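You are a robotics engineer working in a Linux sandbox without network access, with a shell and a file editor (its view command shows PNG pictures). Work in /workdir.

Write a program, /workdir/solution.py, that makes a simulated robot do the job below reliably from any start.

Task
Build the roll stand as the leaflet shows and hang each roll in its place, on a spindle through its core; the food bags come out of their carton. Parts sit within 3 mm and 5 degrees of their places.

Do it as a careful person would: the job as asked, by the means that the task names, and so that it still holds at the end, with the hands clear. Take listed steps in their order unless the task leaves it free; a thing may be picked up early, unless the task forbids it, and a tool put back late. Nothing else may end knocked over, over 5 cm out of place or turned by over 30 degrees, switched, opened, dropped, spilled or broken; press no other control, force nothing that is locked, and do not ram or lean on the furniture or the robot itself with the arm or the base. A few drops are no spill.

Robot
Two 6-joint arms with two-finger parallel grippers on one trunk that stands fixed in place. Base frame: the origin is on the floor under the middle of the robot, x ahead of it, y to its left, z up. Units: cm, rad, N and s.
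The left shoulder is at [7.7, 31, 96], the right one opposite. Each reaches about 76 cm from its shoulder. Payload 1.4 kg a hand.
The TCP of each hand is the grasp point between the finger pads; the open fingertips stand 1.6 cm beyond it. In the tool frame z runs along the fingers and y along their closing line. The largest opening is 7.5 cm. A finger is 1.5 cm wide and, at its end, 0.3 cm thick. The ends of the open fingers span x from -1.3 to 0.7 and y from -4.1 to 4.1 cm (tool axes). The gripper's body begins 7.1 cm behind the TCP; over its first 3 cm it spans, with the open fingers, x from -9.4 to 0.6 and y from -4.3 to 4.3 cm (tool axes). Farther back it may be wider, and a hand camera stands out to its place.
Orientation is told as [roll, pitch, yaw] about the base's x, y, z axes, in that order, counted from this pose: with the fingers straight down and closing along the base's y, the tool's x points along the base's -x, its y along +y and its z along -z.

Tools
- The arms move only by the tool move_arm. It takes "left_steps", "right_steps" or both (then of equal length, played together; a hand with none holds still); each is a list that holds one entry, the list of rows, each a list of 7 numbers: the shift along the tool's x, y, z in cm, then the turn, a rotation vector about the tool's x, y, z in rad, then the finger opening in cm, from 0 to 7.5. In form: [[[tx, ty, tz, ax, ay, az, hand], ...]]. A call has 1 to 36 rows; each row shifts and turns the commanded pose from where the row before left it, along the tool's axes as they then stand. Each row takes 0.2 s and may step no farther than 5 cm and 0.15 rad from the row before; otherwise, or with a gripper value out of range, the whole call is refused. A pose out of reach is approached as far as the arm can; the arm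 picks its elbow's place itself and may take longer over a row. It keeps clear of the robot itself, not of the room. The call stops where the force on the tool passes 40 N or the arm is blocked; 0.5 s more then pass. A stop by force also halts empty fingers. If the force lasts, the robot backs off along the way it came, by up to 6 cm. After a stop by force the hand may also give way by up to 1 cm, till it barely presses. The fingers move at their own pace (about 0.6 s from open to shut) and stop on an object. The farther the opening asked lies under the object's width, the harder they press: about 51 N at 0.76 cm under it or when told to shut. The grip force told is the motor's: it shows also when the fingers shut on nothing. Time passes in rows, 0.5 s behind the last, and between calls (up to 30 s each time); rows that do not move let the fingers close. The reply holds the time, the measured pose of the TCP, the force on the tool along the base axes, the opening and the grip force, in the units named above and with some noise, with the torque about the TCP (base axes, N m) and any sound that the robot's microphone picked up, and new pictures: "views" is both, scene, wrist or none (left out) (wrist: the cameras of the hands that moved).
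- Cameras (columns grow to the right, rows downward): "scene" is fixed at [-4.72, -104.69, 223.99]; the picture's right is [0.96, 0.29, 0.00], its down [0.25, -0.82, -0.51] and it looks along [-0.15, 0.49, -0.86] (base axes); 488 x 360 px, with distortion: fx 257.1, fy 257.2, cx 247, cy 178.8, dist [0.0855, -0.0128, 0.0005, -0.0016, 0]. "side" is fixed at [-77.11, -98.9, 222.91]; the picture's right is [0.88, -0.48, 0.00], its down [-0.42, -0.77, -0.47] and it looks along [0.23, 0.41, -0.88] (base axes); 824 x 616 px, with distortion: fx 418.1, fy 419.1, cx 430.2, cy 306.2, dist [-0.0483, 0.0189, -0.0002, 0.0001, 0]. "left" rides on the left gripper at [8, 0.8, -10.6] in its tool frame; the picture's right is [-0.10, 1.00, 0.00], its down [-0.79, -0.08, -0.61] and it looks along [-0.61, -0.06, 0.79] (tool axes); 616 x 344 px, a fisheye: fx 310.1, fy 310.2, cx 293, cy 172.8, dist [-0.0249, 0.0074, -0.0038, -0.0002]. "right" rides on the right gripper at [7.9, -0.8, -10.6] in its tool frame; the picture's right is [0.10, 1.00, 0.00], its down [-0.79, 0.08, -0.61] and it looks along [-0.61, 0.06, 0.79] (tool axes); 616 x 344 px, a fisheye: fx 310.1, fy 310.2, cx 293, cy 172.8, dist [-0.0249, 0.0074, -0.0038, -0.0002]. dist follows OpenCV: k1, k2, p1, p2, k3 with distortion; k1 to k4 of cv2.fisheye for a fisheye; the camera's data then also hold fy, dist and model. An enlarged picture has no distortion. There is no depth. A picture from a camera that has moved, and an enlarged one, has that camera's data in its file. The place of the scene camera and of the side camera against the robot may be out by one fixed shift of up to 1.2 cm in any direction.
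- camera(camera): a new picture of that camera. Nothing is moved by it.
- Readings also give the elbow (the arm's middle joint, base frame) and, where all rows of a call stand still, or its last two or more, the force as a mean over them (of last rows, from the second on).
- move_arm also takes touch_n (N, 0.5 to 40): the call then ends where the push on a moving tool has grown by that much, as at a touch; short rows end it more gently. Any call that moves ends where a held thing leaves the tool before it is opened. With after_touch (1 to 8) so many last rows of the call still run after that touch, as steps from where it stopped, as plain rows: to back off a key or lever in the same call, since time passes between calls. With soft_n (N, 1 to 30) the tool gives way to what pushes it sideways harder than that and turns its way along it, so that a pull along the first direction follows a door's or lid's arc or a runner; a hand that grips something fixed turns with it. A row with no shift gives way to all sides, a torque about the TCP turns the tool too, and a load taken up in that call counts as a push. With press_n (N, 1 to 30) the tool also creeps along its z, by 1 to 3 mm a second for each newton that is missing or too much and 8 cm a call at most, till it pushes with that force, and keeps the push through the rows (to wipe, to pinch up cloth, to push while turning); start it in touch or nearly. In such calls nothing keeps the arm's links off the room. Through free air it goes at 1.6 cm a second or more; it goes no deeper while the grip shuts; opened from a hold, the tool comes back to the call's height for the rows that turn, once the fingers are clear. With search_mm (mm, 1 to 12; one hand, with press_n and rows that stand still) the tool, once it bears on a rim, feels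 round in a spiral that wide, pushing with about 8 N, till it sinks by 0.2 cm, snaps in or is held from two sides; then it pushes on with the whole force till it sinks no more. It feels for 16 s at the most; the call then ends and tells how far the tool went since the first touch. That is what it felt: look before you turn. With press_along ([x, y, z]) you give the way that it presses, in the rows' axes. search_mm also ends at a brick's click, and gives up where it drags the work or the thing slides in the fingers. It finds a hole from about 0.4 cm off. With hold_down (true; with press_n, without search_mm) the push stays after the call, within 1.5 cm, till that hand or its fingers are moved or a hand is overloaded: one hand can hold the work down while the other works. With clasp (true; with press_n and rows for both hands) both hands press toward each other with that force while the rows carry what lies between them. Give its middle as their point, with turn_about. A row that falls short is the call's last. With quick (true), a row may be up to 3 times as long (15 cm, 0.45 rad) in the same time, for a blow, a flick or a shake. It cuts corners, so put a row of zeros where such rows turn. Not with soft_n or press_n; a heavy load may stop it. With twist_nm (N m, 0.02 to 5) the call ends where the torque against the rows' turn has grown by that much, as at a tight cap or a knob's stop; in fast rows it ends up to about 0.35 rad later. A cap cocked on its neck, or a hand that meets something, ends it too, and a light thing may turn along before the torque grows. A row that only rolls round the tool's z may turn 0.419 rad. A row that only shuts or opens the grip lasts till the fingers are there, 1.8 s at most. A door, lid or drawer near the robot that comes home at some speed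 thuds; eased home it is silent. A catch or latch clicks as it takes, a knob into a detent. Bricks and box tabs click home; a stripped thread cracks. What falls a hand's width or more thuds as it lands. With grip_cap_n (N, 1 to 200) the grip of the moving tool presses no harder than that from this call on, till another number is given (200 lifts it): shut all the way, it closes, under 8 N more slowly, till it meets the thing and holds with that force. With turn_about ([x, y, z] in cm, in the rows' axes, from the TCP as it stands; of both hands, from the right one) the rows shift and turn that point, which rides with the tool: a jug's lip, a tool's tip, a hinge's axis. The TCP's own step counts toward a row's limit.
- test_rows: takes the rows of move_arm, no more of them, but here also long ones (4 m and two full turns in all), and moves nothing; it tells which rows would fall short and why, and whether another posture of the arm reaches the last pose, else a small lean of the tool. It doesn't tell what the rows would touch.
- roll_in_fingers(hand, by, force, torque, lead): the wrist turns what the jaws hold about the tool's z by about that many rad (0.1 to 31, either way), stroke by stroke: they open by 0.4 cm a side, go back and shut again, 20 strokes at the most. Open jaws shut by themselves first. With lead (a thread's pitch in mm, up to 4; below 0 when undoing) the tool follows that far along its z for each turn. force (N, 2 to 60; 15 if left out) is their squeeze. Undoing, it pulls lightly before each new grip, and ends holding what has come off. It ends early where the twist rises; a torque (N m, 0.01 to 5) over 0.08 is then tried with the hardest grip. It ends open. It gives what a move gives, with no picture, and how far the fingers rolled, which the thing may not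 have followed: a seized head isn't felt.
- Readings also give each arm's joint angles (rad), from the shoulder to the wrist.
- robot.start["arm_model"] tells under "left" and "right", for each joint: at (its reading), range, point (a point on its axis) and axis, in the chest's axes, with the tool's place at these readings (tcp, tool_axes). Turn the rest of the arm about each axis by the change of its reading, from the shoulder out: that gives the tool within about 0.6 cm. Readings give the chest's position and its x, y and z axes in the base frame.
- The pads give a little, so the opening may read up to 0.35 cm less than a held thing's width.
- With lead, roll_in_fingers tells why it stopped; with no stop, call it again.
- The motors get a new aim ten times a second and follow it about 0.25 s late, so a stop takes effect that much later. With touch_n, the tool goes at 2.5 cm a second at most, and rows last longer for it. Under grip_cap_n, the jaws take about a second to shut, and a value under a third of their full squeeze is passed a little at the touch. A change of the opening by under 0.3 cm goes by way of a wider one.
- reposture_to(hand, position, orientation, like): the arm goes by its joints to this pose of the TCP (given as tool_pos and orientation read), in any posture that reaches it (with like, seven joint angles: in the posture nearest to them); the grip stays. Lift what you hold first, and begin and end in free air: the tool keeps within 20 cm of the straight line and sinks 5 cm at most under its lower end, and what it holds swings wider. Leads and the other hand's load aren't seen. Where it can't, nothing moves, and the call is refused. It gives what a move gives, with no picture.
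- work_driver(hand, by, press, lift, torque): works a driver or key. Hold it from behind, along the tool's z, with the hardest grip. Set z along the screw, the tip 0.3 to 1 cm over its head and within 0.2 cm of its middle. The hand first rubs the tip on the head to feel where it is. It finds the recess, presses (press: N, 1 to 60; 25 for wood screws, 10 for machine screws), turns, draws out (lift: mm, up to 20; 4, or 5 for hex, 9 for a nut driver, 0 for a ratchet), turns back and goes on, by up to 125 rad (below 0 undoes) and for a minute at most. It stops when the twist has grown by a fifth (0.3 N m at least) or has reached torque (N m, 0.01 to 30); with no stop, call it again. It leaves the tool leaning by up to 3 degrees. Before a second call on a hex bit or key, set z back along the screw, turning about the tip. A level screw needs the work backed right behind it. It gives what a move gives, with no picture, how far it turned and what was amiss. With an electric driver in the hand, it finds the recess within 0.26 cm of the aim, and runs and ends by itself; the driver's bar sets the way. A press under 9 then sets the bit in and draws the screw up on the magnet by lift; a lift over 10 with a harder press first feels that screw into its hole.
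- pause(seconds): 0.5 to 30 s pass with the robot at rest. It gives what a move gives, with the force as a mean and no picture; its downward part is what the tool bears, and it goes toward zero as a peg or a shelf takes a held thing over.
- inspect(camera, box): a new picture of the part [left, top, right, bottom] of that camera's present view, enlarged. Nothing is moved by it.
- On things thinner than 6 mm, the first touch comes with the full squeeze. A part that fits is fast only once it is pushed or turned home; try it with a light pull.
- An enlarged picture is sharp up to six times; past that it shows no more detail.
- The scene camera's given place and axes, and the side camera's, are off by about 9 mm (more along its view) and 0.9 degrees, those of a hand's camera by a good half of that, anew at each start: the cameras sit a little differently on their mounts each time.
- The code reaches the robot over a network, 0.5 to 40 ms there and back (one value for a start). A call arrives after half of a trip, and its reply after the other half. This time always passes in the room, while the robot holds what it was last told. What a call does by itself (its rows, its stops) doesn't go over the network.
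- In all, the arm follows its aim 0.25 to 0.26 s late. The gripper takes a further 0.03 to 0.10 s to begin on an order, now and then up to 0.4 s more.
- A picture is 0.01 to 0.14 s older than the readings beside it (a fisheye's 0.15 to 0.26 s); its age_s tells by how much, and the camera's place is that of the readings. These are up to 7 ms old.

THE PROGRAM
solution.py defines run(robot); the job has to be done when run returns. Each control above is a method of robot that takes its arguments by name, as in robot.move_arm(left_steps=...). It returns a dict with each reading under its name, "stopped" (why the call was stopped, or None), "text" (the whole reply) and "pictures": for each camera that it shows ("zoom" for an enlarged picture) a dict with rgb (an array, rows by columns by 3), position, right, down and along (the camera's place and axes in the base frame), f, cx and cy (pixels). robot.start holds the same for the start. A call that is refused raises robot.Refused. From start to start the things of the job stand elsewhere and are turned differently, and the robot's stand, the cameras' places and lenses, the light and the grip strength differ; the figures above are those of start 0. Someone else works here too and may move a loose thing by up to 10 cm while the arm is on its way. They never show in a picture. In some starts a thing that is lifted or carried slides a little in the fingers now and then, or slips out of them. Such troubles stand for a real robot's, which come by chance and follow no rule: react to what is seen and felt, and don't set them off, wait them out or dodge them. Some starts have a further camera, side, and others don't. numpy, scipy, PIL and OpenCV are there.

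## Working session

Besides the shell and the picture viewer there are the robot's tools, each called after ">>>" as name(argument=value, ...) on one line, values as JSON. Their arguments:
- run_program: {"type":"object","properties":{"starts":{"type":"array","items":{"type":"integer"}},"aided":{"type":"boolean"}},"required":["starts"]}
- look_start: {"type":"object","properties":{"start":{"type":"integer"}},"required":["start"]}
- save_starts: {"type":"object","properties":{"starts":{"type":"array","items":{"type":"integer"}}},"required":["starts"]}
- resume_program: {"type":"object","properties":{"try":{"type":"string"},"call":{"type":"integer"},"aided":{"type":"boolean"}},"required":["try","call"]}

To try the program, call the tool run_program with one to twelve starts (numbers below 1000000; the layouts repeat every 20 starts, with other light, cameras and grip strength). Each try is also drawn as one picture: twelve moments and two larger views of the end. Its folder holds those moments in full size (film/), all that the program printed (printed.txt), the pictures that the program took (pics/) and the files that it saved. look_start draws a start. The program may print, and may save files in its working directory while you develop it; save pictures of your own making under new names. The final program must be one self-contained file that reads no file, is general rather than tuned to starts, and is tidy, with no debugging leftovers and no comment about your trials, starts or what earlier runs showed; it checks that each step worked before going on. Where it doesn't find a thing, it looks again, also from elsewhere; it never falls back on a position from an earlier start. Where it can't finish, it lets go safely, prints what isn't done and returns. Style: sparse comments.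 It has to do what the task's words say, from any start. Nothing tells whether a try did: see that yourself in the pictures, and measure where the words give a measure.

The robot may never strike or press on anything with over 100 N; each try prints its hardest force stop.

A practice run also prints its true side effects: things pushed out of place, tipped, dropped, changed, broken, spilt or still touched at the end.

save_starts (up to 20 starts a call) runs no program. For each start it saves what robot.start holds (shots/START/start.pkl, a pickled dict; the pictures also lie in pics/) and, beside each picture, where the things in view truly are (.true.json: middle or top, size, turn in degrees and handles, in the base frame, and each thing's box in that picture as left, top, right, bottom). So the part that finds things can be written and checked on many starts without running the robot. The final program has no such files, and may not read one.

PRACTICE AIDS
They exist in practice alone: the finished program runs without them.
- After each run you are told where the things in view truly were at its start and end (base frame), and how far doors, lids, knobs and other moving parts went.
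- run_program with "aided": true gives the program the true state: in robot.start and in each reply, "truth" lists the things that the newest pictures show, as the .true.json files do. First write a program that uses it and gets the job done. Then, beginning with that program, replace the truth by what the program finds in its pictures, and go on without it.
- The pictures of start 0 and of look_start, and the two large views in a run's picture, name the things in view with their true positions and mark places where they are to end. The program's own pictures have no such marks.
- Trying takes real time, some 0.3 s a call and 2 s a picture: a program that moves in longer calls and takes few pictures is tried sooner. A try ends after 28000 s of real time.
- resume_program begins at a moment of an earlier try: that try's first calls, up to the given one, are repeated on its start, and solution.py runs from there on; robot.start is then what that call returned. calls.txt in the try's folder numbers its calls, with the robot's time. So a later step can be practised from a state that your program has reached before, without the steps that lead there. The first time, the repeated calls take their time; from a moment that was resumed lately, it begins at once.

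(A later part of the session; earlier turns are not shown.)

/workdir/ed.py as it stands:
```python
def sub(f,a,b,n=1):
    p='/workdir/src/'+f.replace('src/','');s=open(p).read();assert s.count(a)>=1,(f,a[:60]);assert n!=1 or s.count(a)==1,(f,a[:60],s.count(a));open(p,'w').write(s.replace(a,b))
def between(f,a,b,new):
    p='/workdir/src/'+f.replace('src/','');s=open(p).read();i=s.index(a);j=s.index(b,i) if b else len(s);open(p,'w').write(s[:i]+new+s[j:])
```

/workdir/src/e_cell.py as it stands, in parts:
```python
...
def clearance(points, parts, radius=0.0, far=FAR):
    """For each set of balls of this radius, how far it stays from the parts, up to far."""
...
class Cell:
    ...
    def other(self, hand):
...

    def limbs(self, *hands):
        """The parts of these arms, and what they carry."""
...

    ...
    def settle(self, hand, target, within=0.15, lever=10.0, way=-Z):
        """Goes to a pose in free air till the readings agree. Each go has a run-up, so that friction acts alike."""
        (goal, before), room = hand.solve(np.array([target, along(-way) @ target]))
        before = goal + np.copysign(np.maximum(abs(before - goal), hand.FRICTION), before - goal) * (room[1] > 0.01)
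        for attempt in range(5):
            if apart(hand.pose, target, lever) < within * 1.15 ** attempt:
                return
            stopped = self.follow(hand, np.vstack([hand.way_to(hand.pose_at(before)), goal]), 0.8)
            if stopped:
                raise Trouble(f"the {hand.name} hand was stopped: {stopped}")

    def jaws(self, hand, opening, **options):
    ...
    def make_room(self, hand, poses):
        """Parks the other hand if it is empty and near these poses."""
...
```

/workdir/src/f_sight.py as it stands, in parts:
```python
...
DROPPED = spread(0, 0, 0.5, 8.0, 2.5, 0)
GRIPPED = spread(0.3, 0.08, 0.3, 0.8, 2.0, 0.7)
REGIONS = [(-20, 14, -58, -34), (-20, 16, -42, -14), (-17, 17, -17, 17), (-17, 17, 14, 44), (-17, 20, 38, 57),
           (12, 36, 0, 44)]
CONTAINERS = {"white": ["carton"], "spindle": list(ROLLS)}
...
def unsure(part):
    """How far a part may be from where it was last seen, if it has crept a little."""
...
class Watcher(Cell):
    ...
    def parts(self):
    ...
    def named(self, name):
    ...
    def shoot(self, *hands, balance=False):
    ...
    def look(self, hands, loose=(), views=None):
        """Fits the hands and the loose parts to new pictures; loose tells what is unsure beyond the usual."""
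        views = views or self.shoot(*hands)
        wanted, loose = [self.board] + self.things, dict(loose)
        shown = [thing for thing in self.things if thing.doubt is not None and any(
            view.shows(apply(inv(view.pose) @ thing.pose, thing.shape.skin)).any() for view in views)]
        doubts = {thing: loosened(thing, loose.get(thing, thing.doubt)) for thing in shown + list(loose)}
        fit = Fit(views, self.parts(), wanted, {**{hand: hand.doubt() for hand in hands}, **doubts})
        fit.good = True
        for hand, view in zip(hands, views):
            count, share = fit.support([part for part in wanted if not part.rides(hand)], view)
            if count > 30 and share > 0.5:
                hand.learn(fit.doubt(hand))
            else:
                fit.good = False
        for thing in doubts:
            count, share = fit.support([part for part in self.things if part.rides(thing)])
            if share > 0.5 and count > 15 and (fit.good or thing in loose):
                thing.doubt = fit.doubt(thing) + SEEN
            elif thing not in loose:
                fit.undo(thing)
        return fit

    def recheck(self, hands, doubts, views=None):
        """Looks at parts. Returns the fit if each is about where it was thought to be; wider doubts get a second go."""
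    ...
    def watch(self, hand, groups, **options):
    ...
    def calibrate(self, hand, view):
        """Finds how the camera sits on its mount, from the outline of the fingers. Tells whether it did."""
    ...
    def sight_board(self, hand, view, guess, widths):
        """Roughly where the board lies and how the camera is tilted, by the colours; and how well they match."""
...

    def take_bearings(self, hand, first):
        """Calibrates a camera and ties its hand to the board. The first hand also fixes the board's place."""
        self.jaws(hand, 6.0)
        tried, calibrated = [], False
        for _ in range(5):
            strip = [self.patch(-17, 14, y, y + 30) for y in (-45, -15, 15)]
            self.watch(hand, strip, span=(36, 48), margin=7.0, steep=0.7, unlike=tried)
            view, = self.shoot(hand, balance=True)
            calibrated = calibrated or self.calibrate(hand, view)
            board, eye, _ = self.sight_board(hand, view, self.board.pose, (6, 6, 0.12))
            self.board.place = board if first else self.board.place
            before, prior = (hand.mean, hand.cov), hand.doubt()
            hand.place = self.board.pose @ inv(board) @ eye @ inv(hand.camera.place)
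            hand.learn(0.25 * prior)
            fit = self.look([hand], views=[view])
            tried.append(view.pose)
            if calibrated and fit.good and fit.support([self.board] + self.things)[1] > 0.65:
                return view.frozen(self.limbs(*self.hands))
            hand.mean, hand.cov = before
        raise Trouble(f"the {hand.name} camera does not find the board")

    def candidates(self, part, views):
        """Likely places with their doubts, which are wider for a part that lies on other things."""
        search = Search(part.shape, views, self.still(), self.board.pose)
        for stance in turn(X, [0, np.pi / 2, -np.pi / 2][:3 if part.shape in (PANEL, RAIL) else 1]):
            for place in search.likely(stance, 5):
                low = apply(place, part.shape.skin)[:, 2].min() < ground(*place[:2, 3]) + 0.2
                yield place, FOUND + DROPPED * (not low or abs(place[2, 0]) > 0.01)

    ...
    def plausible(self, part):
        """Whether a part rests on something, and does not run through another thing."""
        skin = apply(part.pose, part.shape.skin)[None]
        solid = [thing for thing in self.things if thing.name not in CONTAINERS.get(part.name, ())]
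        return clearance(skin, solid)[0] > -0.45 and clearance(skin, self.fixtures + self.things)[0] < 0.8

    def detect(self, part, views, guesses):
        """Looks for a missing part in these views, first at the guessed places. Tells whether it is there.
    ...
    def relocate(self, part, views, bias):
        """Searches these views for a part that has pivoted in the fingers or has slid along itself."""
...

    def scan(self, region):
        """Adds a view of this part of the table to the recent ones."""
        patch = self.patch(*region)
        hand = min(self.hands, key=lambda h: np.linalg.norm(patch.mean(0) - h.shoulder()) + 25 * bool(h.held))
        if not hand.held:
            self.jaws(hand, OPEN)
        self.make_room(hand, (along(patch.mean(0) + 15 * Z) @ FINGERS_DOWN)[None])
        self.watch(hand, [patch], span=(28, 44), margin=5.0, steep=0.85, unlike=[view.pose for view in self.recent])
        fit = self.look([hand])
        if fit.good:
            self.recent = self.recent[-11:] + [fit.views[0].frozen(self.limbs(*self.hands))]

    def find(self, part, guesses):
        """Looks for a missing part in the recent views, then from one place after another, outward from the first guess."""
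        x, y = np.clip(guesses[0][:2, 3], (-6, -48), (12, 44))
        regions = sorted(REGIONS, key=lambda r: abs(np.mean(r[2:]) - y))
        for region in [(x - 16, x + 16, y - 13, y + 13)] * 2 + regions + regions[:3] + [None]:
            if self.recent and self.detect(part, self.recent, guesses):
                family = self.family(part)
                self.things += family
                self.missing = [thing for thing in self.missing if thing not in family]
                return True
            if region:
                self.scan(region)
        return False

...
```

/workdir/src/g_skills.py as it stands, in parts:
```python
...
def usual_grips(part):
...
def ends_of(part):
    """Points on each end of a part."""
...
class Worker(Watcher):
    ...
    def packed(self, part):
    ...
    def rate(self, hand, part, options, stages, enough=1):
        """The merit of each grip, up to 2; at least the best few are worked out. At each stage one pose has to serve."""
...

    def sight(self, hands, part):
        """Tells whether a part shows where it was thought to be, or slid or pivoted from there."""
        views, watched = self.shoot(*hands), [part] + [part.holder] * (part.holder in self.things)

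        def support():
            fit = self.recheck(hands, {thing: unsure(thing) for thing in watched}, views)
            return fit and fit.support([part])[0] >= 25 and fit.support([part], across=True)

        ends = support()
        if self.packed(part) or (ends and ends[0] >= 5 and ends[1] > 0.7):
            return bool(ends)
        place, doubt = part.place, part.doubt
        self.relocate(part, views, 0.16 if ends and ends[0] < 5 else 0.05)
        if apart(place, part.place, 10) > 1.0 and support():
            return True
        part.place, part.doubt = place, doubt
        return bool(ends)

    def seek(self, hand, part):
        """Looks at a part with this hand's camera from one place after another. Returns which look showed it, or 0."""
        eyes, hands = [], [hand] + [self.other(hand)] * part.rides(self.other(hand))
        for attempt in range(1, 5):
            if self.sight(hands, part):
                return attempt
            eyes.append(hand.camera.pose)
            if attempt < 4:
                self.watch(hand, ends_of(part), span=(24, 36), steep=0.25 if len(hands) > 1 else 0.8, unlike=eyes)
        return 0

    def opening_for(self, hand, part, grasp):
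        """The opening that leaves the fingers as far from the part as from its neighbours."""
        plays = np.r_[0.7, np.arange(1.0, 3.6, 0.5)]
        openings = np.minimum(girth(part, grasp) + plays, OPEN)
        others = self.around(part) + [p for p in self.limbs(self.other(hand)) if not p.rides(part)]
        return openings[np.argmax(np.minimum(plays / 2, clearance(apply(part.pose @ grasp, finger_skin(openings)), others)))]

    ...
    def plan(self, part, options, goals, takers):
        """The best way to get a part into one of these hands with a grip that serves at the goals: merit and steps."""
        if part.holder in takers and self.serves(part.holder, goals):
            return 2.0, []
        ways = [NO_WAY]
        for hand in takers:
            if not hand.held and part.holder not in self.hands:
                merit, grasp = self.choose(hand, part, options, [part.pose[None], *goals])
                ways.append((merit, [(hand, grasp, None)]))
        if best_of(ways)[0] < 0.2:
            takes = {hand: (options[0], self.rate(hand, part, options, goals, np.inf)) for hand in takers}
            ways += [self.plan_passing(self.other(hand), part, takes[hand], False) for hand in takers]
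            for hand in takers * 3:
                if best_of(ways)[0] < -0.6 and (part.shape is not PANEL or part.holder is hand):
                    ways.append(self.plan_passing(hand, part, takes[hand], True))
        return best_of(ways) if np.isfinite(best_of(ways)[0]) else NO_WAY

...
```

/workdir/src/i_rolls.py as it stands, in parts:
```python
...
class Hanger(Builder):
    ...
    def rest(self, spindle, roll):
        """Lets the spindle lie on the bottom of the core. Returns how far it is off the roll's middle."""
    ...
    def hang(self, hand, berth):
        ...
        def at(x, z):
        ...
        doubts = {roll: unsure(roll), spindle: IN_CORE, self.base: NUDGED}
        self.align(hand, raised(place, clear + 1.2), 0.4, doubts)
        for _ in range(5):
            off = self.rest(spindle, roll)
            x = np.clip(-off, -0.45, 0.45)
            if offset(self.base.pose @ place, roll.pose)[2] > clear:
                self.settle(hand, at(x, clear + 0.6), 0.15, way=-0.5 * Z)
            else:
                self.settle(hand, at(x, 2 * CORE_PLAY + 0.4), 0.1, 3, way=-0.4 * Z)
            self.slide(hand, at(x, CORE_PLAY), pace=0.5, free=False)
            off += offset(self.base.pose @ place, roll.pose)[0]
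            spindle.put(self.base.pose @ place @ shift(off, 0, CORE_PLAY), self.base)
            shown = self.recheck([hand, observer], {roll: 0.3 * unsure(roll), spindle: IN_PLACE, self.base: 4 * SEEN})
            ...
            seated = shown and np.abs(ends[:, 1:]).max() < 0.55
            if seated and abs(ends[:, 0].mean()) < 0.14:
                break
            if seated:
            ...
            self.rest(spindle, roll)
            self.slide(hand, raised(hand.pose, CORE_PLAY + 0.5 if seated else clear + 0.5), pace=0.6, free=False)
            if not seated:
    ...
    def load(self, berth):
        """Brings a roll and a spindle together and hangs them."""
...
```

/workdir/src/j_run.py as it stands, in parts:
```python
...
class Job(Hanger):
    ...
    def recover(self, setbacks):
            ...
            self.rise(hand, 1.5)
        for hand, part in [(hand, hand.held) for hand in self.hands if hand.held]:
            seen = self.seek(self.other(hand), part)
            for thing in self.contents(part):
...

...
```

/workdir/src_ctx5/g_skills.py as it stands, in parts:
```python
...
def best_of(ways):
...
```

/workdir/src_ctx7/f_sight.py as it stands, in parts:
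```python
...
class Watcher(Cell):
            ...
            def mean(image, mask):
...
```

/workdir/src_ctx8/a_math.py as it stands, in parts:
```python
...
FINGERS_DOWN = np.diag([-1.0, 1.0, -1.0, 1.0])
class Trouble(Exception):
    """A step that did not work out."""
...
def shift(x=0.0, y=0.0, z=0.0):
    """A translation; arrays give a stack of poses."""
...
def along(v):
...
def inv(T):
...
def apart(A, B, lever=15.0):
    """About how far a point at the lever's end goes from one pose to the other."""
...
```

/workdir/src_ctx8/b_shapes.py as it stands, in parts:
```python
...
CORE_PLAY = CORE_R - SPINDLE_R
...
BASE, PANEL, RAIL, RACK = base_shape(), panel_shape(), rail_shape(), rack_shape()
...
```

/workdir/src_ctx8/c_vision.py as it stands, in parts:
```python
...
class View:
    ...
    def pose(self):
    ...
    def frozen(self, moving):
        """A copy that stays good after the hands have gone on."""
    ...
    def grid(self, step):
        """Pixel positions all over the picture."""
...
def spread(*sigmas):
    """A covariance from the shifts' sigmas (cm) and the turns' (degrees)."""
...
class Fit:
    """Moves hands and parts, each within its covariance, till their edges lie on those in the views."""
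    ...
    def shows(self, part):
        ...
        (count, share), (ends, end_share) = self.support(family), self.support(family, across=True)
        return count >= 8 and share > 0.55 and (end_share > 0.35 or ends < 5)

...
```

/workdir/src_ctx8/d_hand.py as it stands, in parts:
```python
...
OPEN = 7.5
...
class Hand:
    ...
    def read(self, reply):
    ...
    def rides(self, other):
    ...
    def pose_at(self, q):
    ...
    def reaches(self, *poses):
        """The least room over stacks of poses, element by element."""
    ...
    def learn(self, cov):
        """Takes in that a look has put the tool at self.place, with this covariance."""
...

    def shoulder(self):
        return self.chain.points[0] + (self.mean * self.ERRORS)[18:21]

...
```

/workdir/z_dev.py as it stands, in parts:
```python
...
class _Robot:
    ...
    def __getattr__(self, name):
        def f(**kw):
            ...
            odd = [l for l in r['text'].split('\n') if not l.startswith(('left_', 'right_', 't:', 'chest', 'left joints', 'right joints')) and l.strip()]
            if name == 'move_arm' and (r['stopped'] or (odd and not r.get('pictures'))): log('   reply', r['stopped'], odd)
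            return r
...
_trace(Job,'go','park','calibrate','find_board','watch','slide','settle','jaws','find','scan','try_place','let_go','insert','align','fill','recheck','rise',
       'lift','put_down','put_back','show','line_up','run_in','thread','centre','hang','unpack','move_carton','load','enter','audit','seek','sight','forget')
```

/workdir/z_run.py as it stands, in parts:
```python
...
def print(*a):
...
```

View /workdir/v/a.jpg

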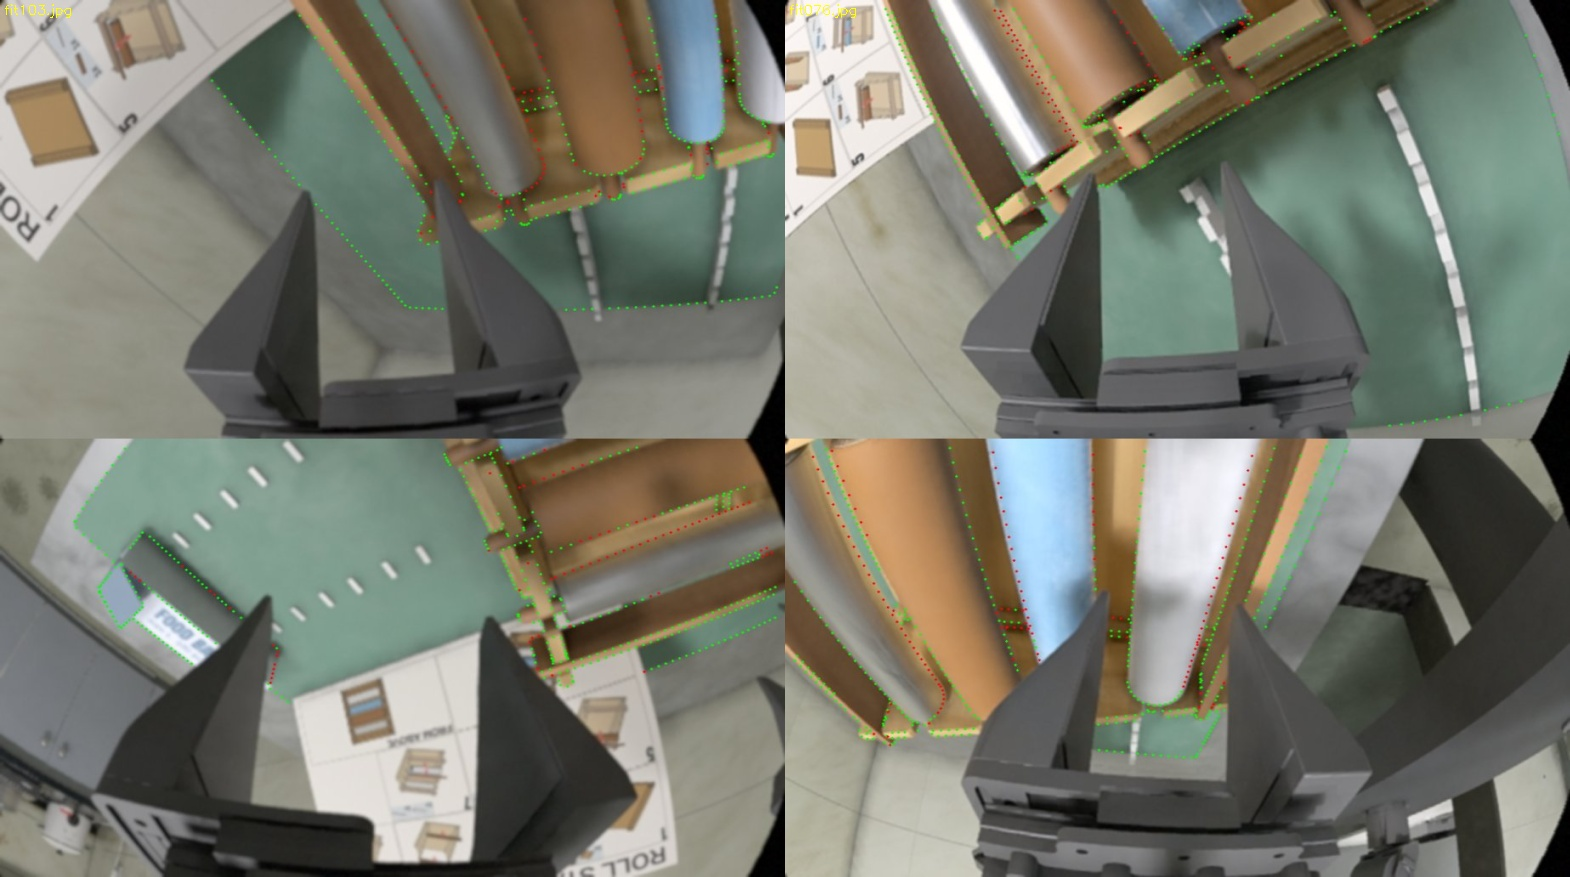

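```bash
cd /workdir && cat > e.py <<'EOF'
from ed import *
sub('c_vision.py','''        return count >= 8 and share > 0.55 and (end_share > 0.35 or ends < 5)''',
'''        least = {"silver": 0.5, "spindle": 0.65}.get(part.name, 0.6)
        return count >= 8 and share > least and (end_share > 0.35 or ends < 5)''')
sub('d_hand.py','''    def shoulder(self):''','''    def restart(self, place):
        """Drops what has been learnt, and takes in that the tool is at about this pose."""
        self.mean, self.cov = np.zeros(30), np.eye(30)
        cov, self.place = 0.05 * self.doubt(), place
        self.learn(cov)

    def shoulder(self):''')
sub('f_sight.py','''GRIPPED = spread(''','''ASTRAY = spread(0.9, 0.9, 0.9, 1.5, 1.5, 1.5)
GRIPPED = spread(''')
sub('f_sight.py','if count > 30 and share > 0.5:','if count > 30 and share > 0.6:')
between('f_sight.py','    def take_bearings(self','    def candidates(','''    def locate(self, hand, view):
        """Searches widely, by the edges, for the pose of the hand that took a view. Returns its support and the pose."""
        anchors = [part for part in [self.board] + self.things if not part.rides(hand)]
        start, tries = hand.place, []
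        for step in self.board.pose @ shift(*grid((0, -2.5, 2.5), (0, -3.3, 3.3, -6.6, 6.6))) @ inv(self.board.pose):
            hand.place = step @ start
            fit = Fit([view], self.parts(), anchors, {hand: ASTRAY})
            (count, share), board_share = fit.support(anchors), fit.support([self.board])[1]
            tries.append((share * (count > 100 and board_share > 0.6), hand.place))
            if tries[-1][0] > 0.88:
                break
        hand.place = start
        return best_of(tries)

    def take_bearings(self, hand, first):
        """Calibrates a camera and ties its hand to the board. The first hand also fixes the board's place."""
        self.jaws(hand, 6.0)
        tried, calibrated = [], False
        for _ in range(5):
            strips = [self.patch(-17, 14, *ys) for ys in ((-46, -36), (-20, 20), (20, 36), (36, 46))]
            self.watch(hand, strips, span=(36, 48), margin=7.0, steep=0.7, unlike=tried)
            view, = self.shoot(hand, balance=True)
            calibrated = calibrated or self.calibrate(hand, view)
            tried.append(view.pose)
            board, eye, _ = self.sight_board(hand, view, self.board.pose, (6, 6, 0.12))
            self.board.place = board if first else self.board.place
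            hand.place = self.board.pose @ inv(board) @ eye @ inv(hand.camera.place)
            share, place = self.locate(hand, view)
            if calibrated and share > 0.72:
                back = along(first * (eye - place @ hand.camera.place)[:3, 3] * (1, 1, 0))
                self.board.place = back @ self.board.place
                hand.restart(back @ place)
                self.look([hand], views=[view])
                return view.frozen(self.limbs(*self.hands))
            hand.place = hand.pose_at(hand.q)
        raise Trouble(f"the {hand.name} camera does not find the board")

''')
sub('f_sight.py','''        solid = [thing for thing in self.things if thing.name not in CONTAINERS.get(part.name, ())]
        return clearance(skin, solid)[0] > -0.45 and clearance(skin, self.fixtures + self.things)[0] < 0.8
''','''        solid = [thing for thing in self.things if thing.name not in CONTAINERS.get(part.name, ())]
        twin = any(np.linalg.norm((inv(other.pose) @ part.pose)[1:3, 3]) < 0.8 for other in self.named(part.name))
        return not twin and clearance(skin, solid)[0] > -0.45 and clearance(skin, self.fixtures + self.things)[0] < 0.8
''')
between('f_sight.py','    def scan(self, region):','    def find(self','''    def scan(self, region, hands=None):
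        """Adds a view of this part of the table to the recent ones. A hand that has gone astray is found again."""
        patch = self.patch(*region)
        hand = min(hands or self.hands, key=lambda h: np.linalg.norm(patch.mean(0) - h.shoulder()) + 25 * bool(h.held))
        if not hand.held:
            self.jaws(hand, OPEN)
        self.make_room(hand, (along(patch.mean(0) + 15 * Z) @ FINGERS_DOWN)[None])
        self.watch(hand, [patch], span=(28, 44), margin=5.0, steep=0.85, unlike=[view.pose for view in self.recent])
        fit = self.look([hand])
        count, share = fit.support([part for part in fit.wanted if not part.rides(hand)])
        if count > 100 and share < 0.68:
            better, place = self.locate(hand, fit.views[0])
            if better > share + 0.15:
                hand.restart(place)
                fit = self.look([hand], views=fit.views)
        if fit.good:
            self.recent = self.recent[-11:] + [fit.views[0].frozen(self.limbs(*self.hands))]

''')
between('g_skills.py','    def sight(self, hands, part):','    def opening_for(','''    def sight(self, hands, part):
        """Tells whether a part shows where it is thought to be. If it seems to have slid or pivoted, that is noted."""
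        views, watched = self.shoot(*hands), [part] + [part.holder] * (part.holder in self.things)
        fit = self.recheck(hands, {thing: unsure(thing) for thing in watched}, views)
        ends, share = fit.support([part], across=True) if fit else (0, 0.0)
        if fit and fit.support([part])[0] < 25:
            return False
        if self.packed(part) or (ends >= 5 and share > 0.7):
            return bool(fit)
        place, doubt = part.place, part.doubt
        self.relocate(part, views, 0.16 if fit and ends < 5 else 0.05)
        if apart(place, part.place, 10) > 1.0:
            return False
        part.place, part.doubt = place, doubt
        return bool(fit)

    def seek(self, hand, part):
        """Looks at a part with this hand's camera from one place after another, and tells whether it showed."""
        eyes, hands, place = [], [hand] + [self.other(hand)] * part.rides(self.other(hand)), part.place
        while not self.sight(hands, part):
            eyes.append(hand.camera.pose)
            if len(eyes) > 4:
                part.place = place
                return False
            self.watch(hand, ends_of(part), span=(24, 36), steep=0.25 if len(hands) > 1 else 0.8, unlike=eyes)
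        return True

''')
sub('j_run.py','''        for hand, part in [(hand, hand.held) for hand in self.hands if hand.held]:
''','''        for hand in self.hands * (setbacks == 3):
            self.scan(REGIONS[2], [hand])
        for hand, part in [(hand, hand.held) for hand in self.hands if hand.held]:
''')
sub('i_rolls.py','        for _ in range(5):\n            off = self.rest(spindle, roll)','        for attempt in range(5):\n            off = self.rest(spindle, roll)')
sub('i_rolls.py','abs(ends[:, 0].mean()) < 0.14:','abs(ends[:, 0].mean()) < 0.14 + 0.02 * attempt:')
sub('i_rolls.py','at(x, 2 * CORE_PLAY + 0.4), 0.1, 3','at(x, 2 * CORE_PLAY + 0.7), 0.1, 3')
sub('i_rolls.py','CORE_PLAY + 0.5 if seated','CORE_PLAY + 0.9 if seated')
EOF
python3 e.py; cat t_reach.py | head -30; cat > t_y.py <<'EOF'
from dev import *
import sys
d=load(sys.argv[1]);c=d['cell'];seat=c.notches[0]
part=c.named('rail')[0];goals=[c.base.pose@seat.places];opt=usual_grips(part)
for h in c.hands:
    m=c.rate(h,part,opt,goals,np.inf);k=np.argsort(-m)[:4]
    print(h.name,np.isfinite(m).sum(),m[k],[ (opt[0][i][:3,3].round(1),opt[0][i][:3,2].round(2)) for i in k if np.isfinite(m[i])])
    room=h.reaches(goals[0][:,None]@opt[0]).max(0);print(' room',np.sort(room)[::-1][:8])
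for i in range(4):
    t=time.time();r=c.plan(part,opt,goals,c.hands);print(round(r[0],2),r[1] and [s[0].name for s in r[1]],f'{time.time()-t:.0f}s')
EOF
python3 t_y.py runs/024_start11/step087.pkl
```

```text
from dev import *
import sys
def cell(s,cls=None):
    r=R();r.start=pickle.load(open(f'shots/{s}/start.pkl','rb'));c=(cls or Worker)(r);L=layout(s)
    c.board.place=flat_pose(*L['org'],BOARD_Z,L['yaw']);c.things=racked(c.board)
    by=L['byaw'];by=by-np.pi if by>np.pi/4 else by
    c.base=Part('base',BASE,None);c.base.put(flat_pose(*L['base'],BOARD_Z,by),c.board);c.things.append(c.base)
    carton=laid_out(c.board)[1];c.things.append(carton)
    for t in L['T']:
        n=t['name'];y=np.radians(t['yaw'])
        for k in ROLLS:
            if n.startswith(k) and not c.named(k):
                p=Part(k,ROLLS[k],None);p.put(flat_pose(*t['centre'],y),c.board);c.things.append(p)
                if k=='white' and np.linalg.norm(p.place[:2,3]-(-5.4,-40.7))<1.5: p.holder,p.place=carton,shift(-5.7,0,2.25)
        if 'spindle' in n and t['centre'][2]<75: c.named('spindle')[2].put(flat_pose(*t['centre'],y),c.board)
    if not c.named('white'): c.things.append(Part('white',ROLLS['white'],shift(-5.7,0,2.25),carton))
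    return c
def gs2(g): return f"({-g[0,3]*np.sign(g[0,0]):.0f} l{np.arcsin(-g[0,2]*np.sign(g[0,0])):.1f}{"H" if abs(g[2,1])>0.9 else ""})"
def gs(g): 
    return f"({g[0,3]:.1f},{g[1,3]:.1f},{g[2,3]:.1f} l{np.arcsin(-g[0,2]*np.sign(g[0,0])):.1f}{'F' if g[0,0]>0 else ''})"
if __name__=='__main__':
  for s in map(int,sys.argv[1:]) if sys.argv[1:] else range(20):
    c=cell(s,Builder);t=time.time();o=f"{s:2d} {c.base.pose[:2,3].round()} ";B=c.base.pose
    for seat,p in zip(c.grooves+c.notches[::-1],c.named('panel')+c.named('rail')):
        goal=[B@seat.places];m,g=c.choose(c.left,p,usual_grips(p),[p.pose[None]]+goal)
        o+=f" | {seat.label[:5]} {m:.1f}"
        if m<0.3:
            try:
                a,b,P=c.plan_hand_over(c.left,p,usual_grips(p),goal);o+=f" HO {gs(a)}{gs(b)} m{c.choose(c.right,p,(b[None],np.zeros(1)),goal)[0]:.1f} at {P[:3,3].round()}"
            except Trouble as e: o+=' '+str(e)
left 6 [0.62 0.62 0.6  0.6 ] [(array([-0.3,  0.2,  1.6]), array([ 0., -1., -0.])), (array([ 0.3, -0.2,  1.6]), array([ 0.,  1., -0.])), (array([ 0.6, -0.2,  1.6]), array([ 0.,  1., -0.])), (array([-0.6,  0.2,  1.6]), array([ 0., -1., -0.]))]
 room [0.36 0.36 0.36 0.36 0.35 0.35 0.35 0.35]
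right 0 [-inf -inf -inf -inf] []
 room [0.43 0.43 0.43 0.43 0.43 0.43 0.43 0.43]
-inf None 4s
-1.49 ['left', 'right', 'left'] 5s
-1.57 ['left', 'right', 'left'] 5s
-1.0 ['left', 'right', 'left'] 5s
```

```bash
cd /workdir && cat > e.py <<'EOF'
from ed import *
sub('g_skills.py','''            for hand in takers * 3:
                if best_of(ways)[0] < -0.6 and (part.shape is not PANEL or part.holder is hand):''','''            for k, hand in enumerate(takers * 8):
                if best_of(ways)[0] < -0.6 - 0.08 * k and (part.shape is not PANEL or part.holder is hand):''')
EOF
python3 e.py; python3 - <<'EOF'
s=open('/workdir/z_dev.py').read()
s=s.replace("if name == 'move_arm' and (r['stopped'] or (odd and not r.get('pictures')))","odd = [l for l in odd if not l.startswith('stops so far')]\n            if name == 'move_arm' and (r['stopped'] or (odd and not r.get('pictures')))")
s=s.replace("'forget')","'forget','locate')")
open('/workdir/z_dev.py','w').write(s)
EOF
./build.sh z_dev.py z_run.py && python3 smoke.py
```

```text
2684 solution.pysmoke ok
```

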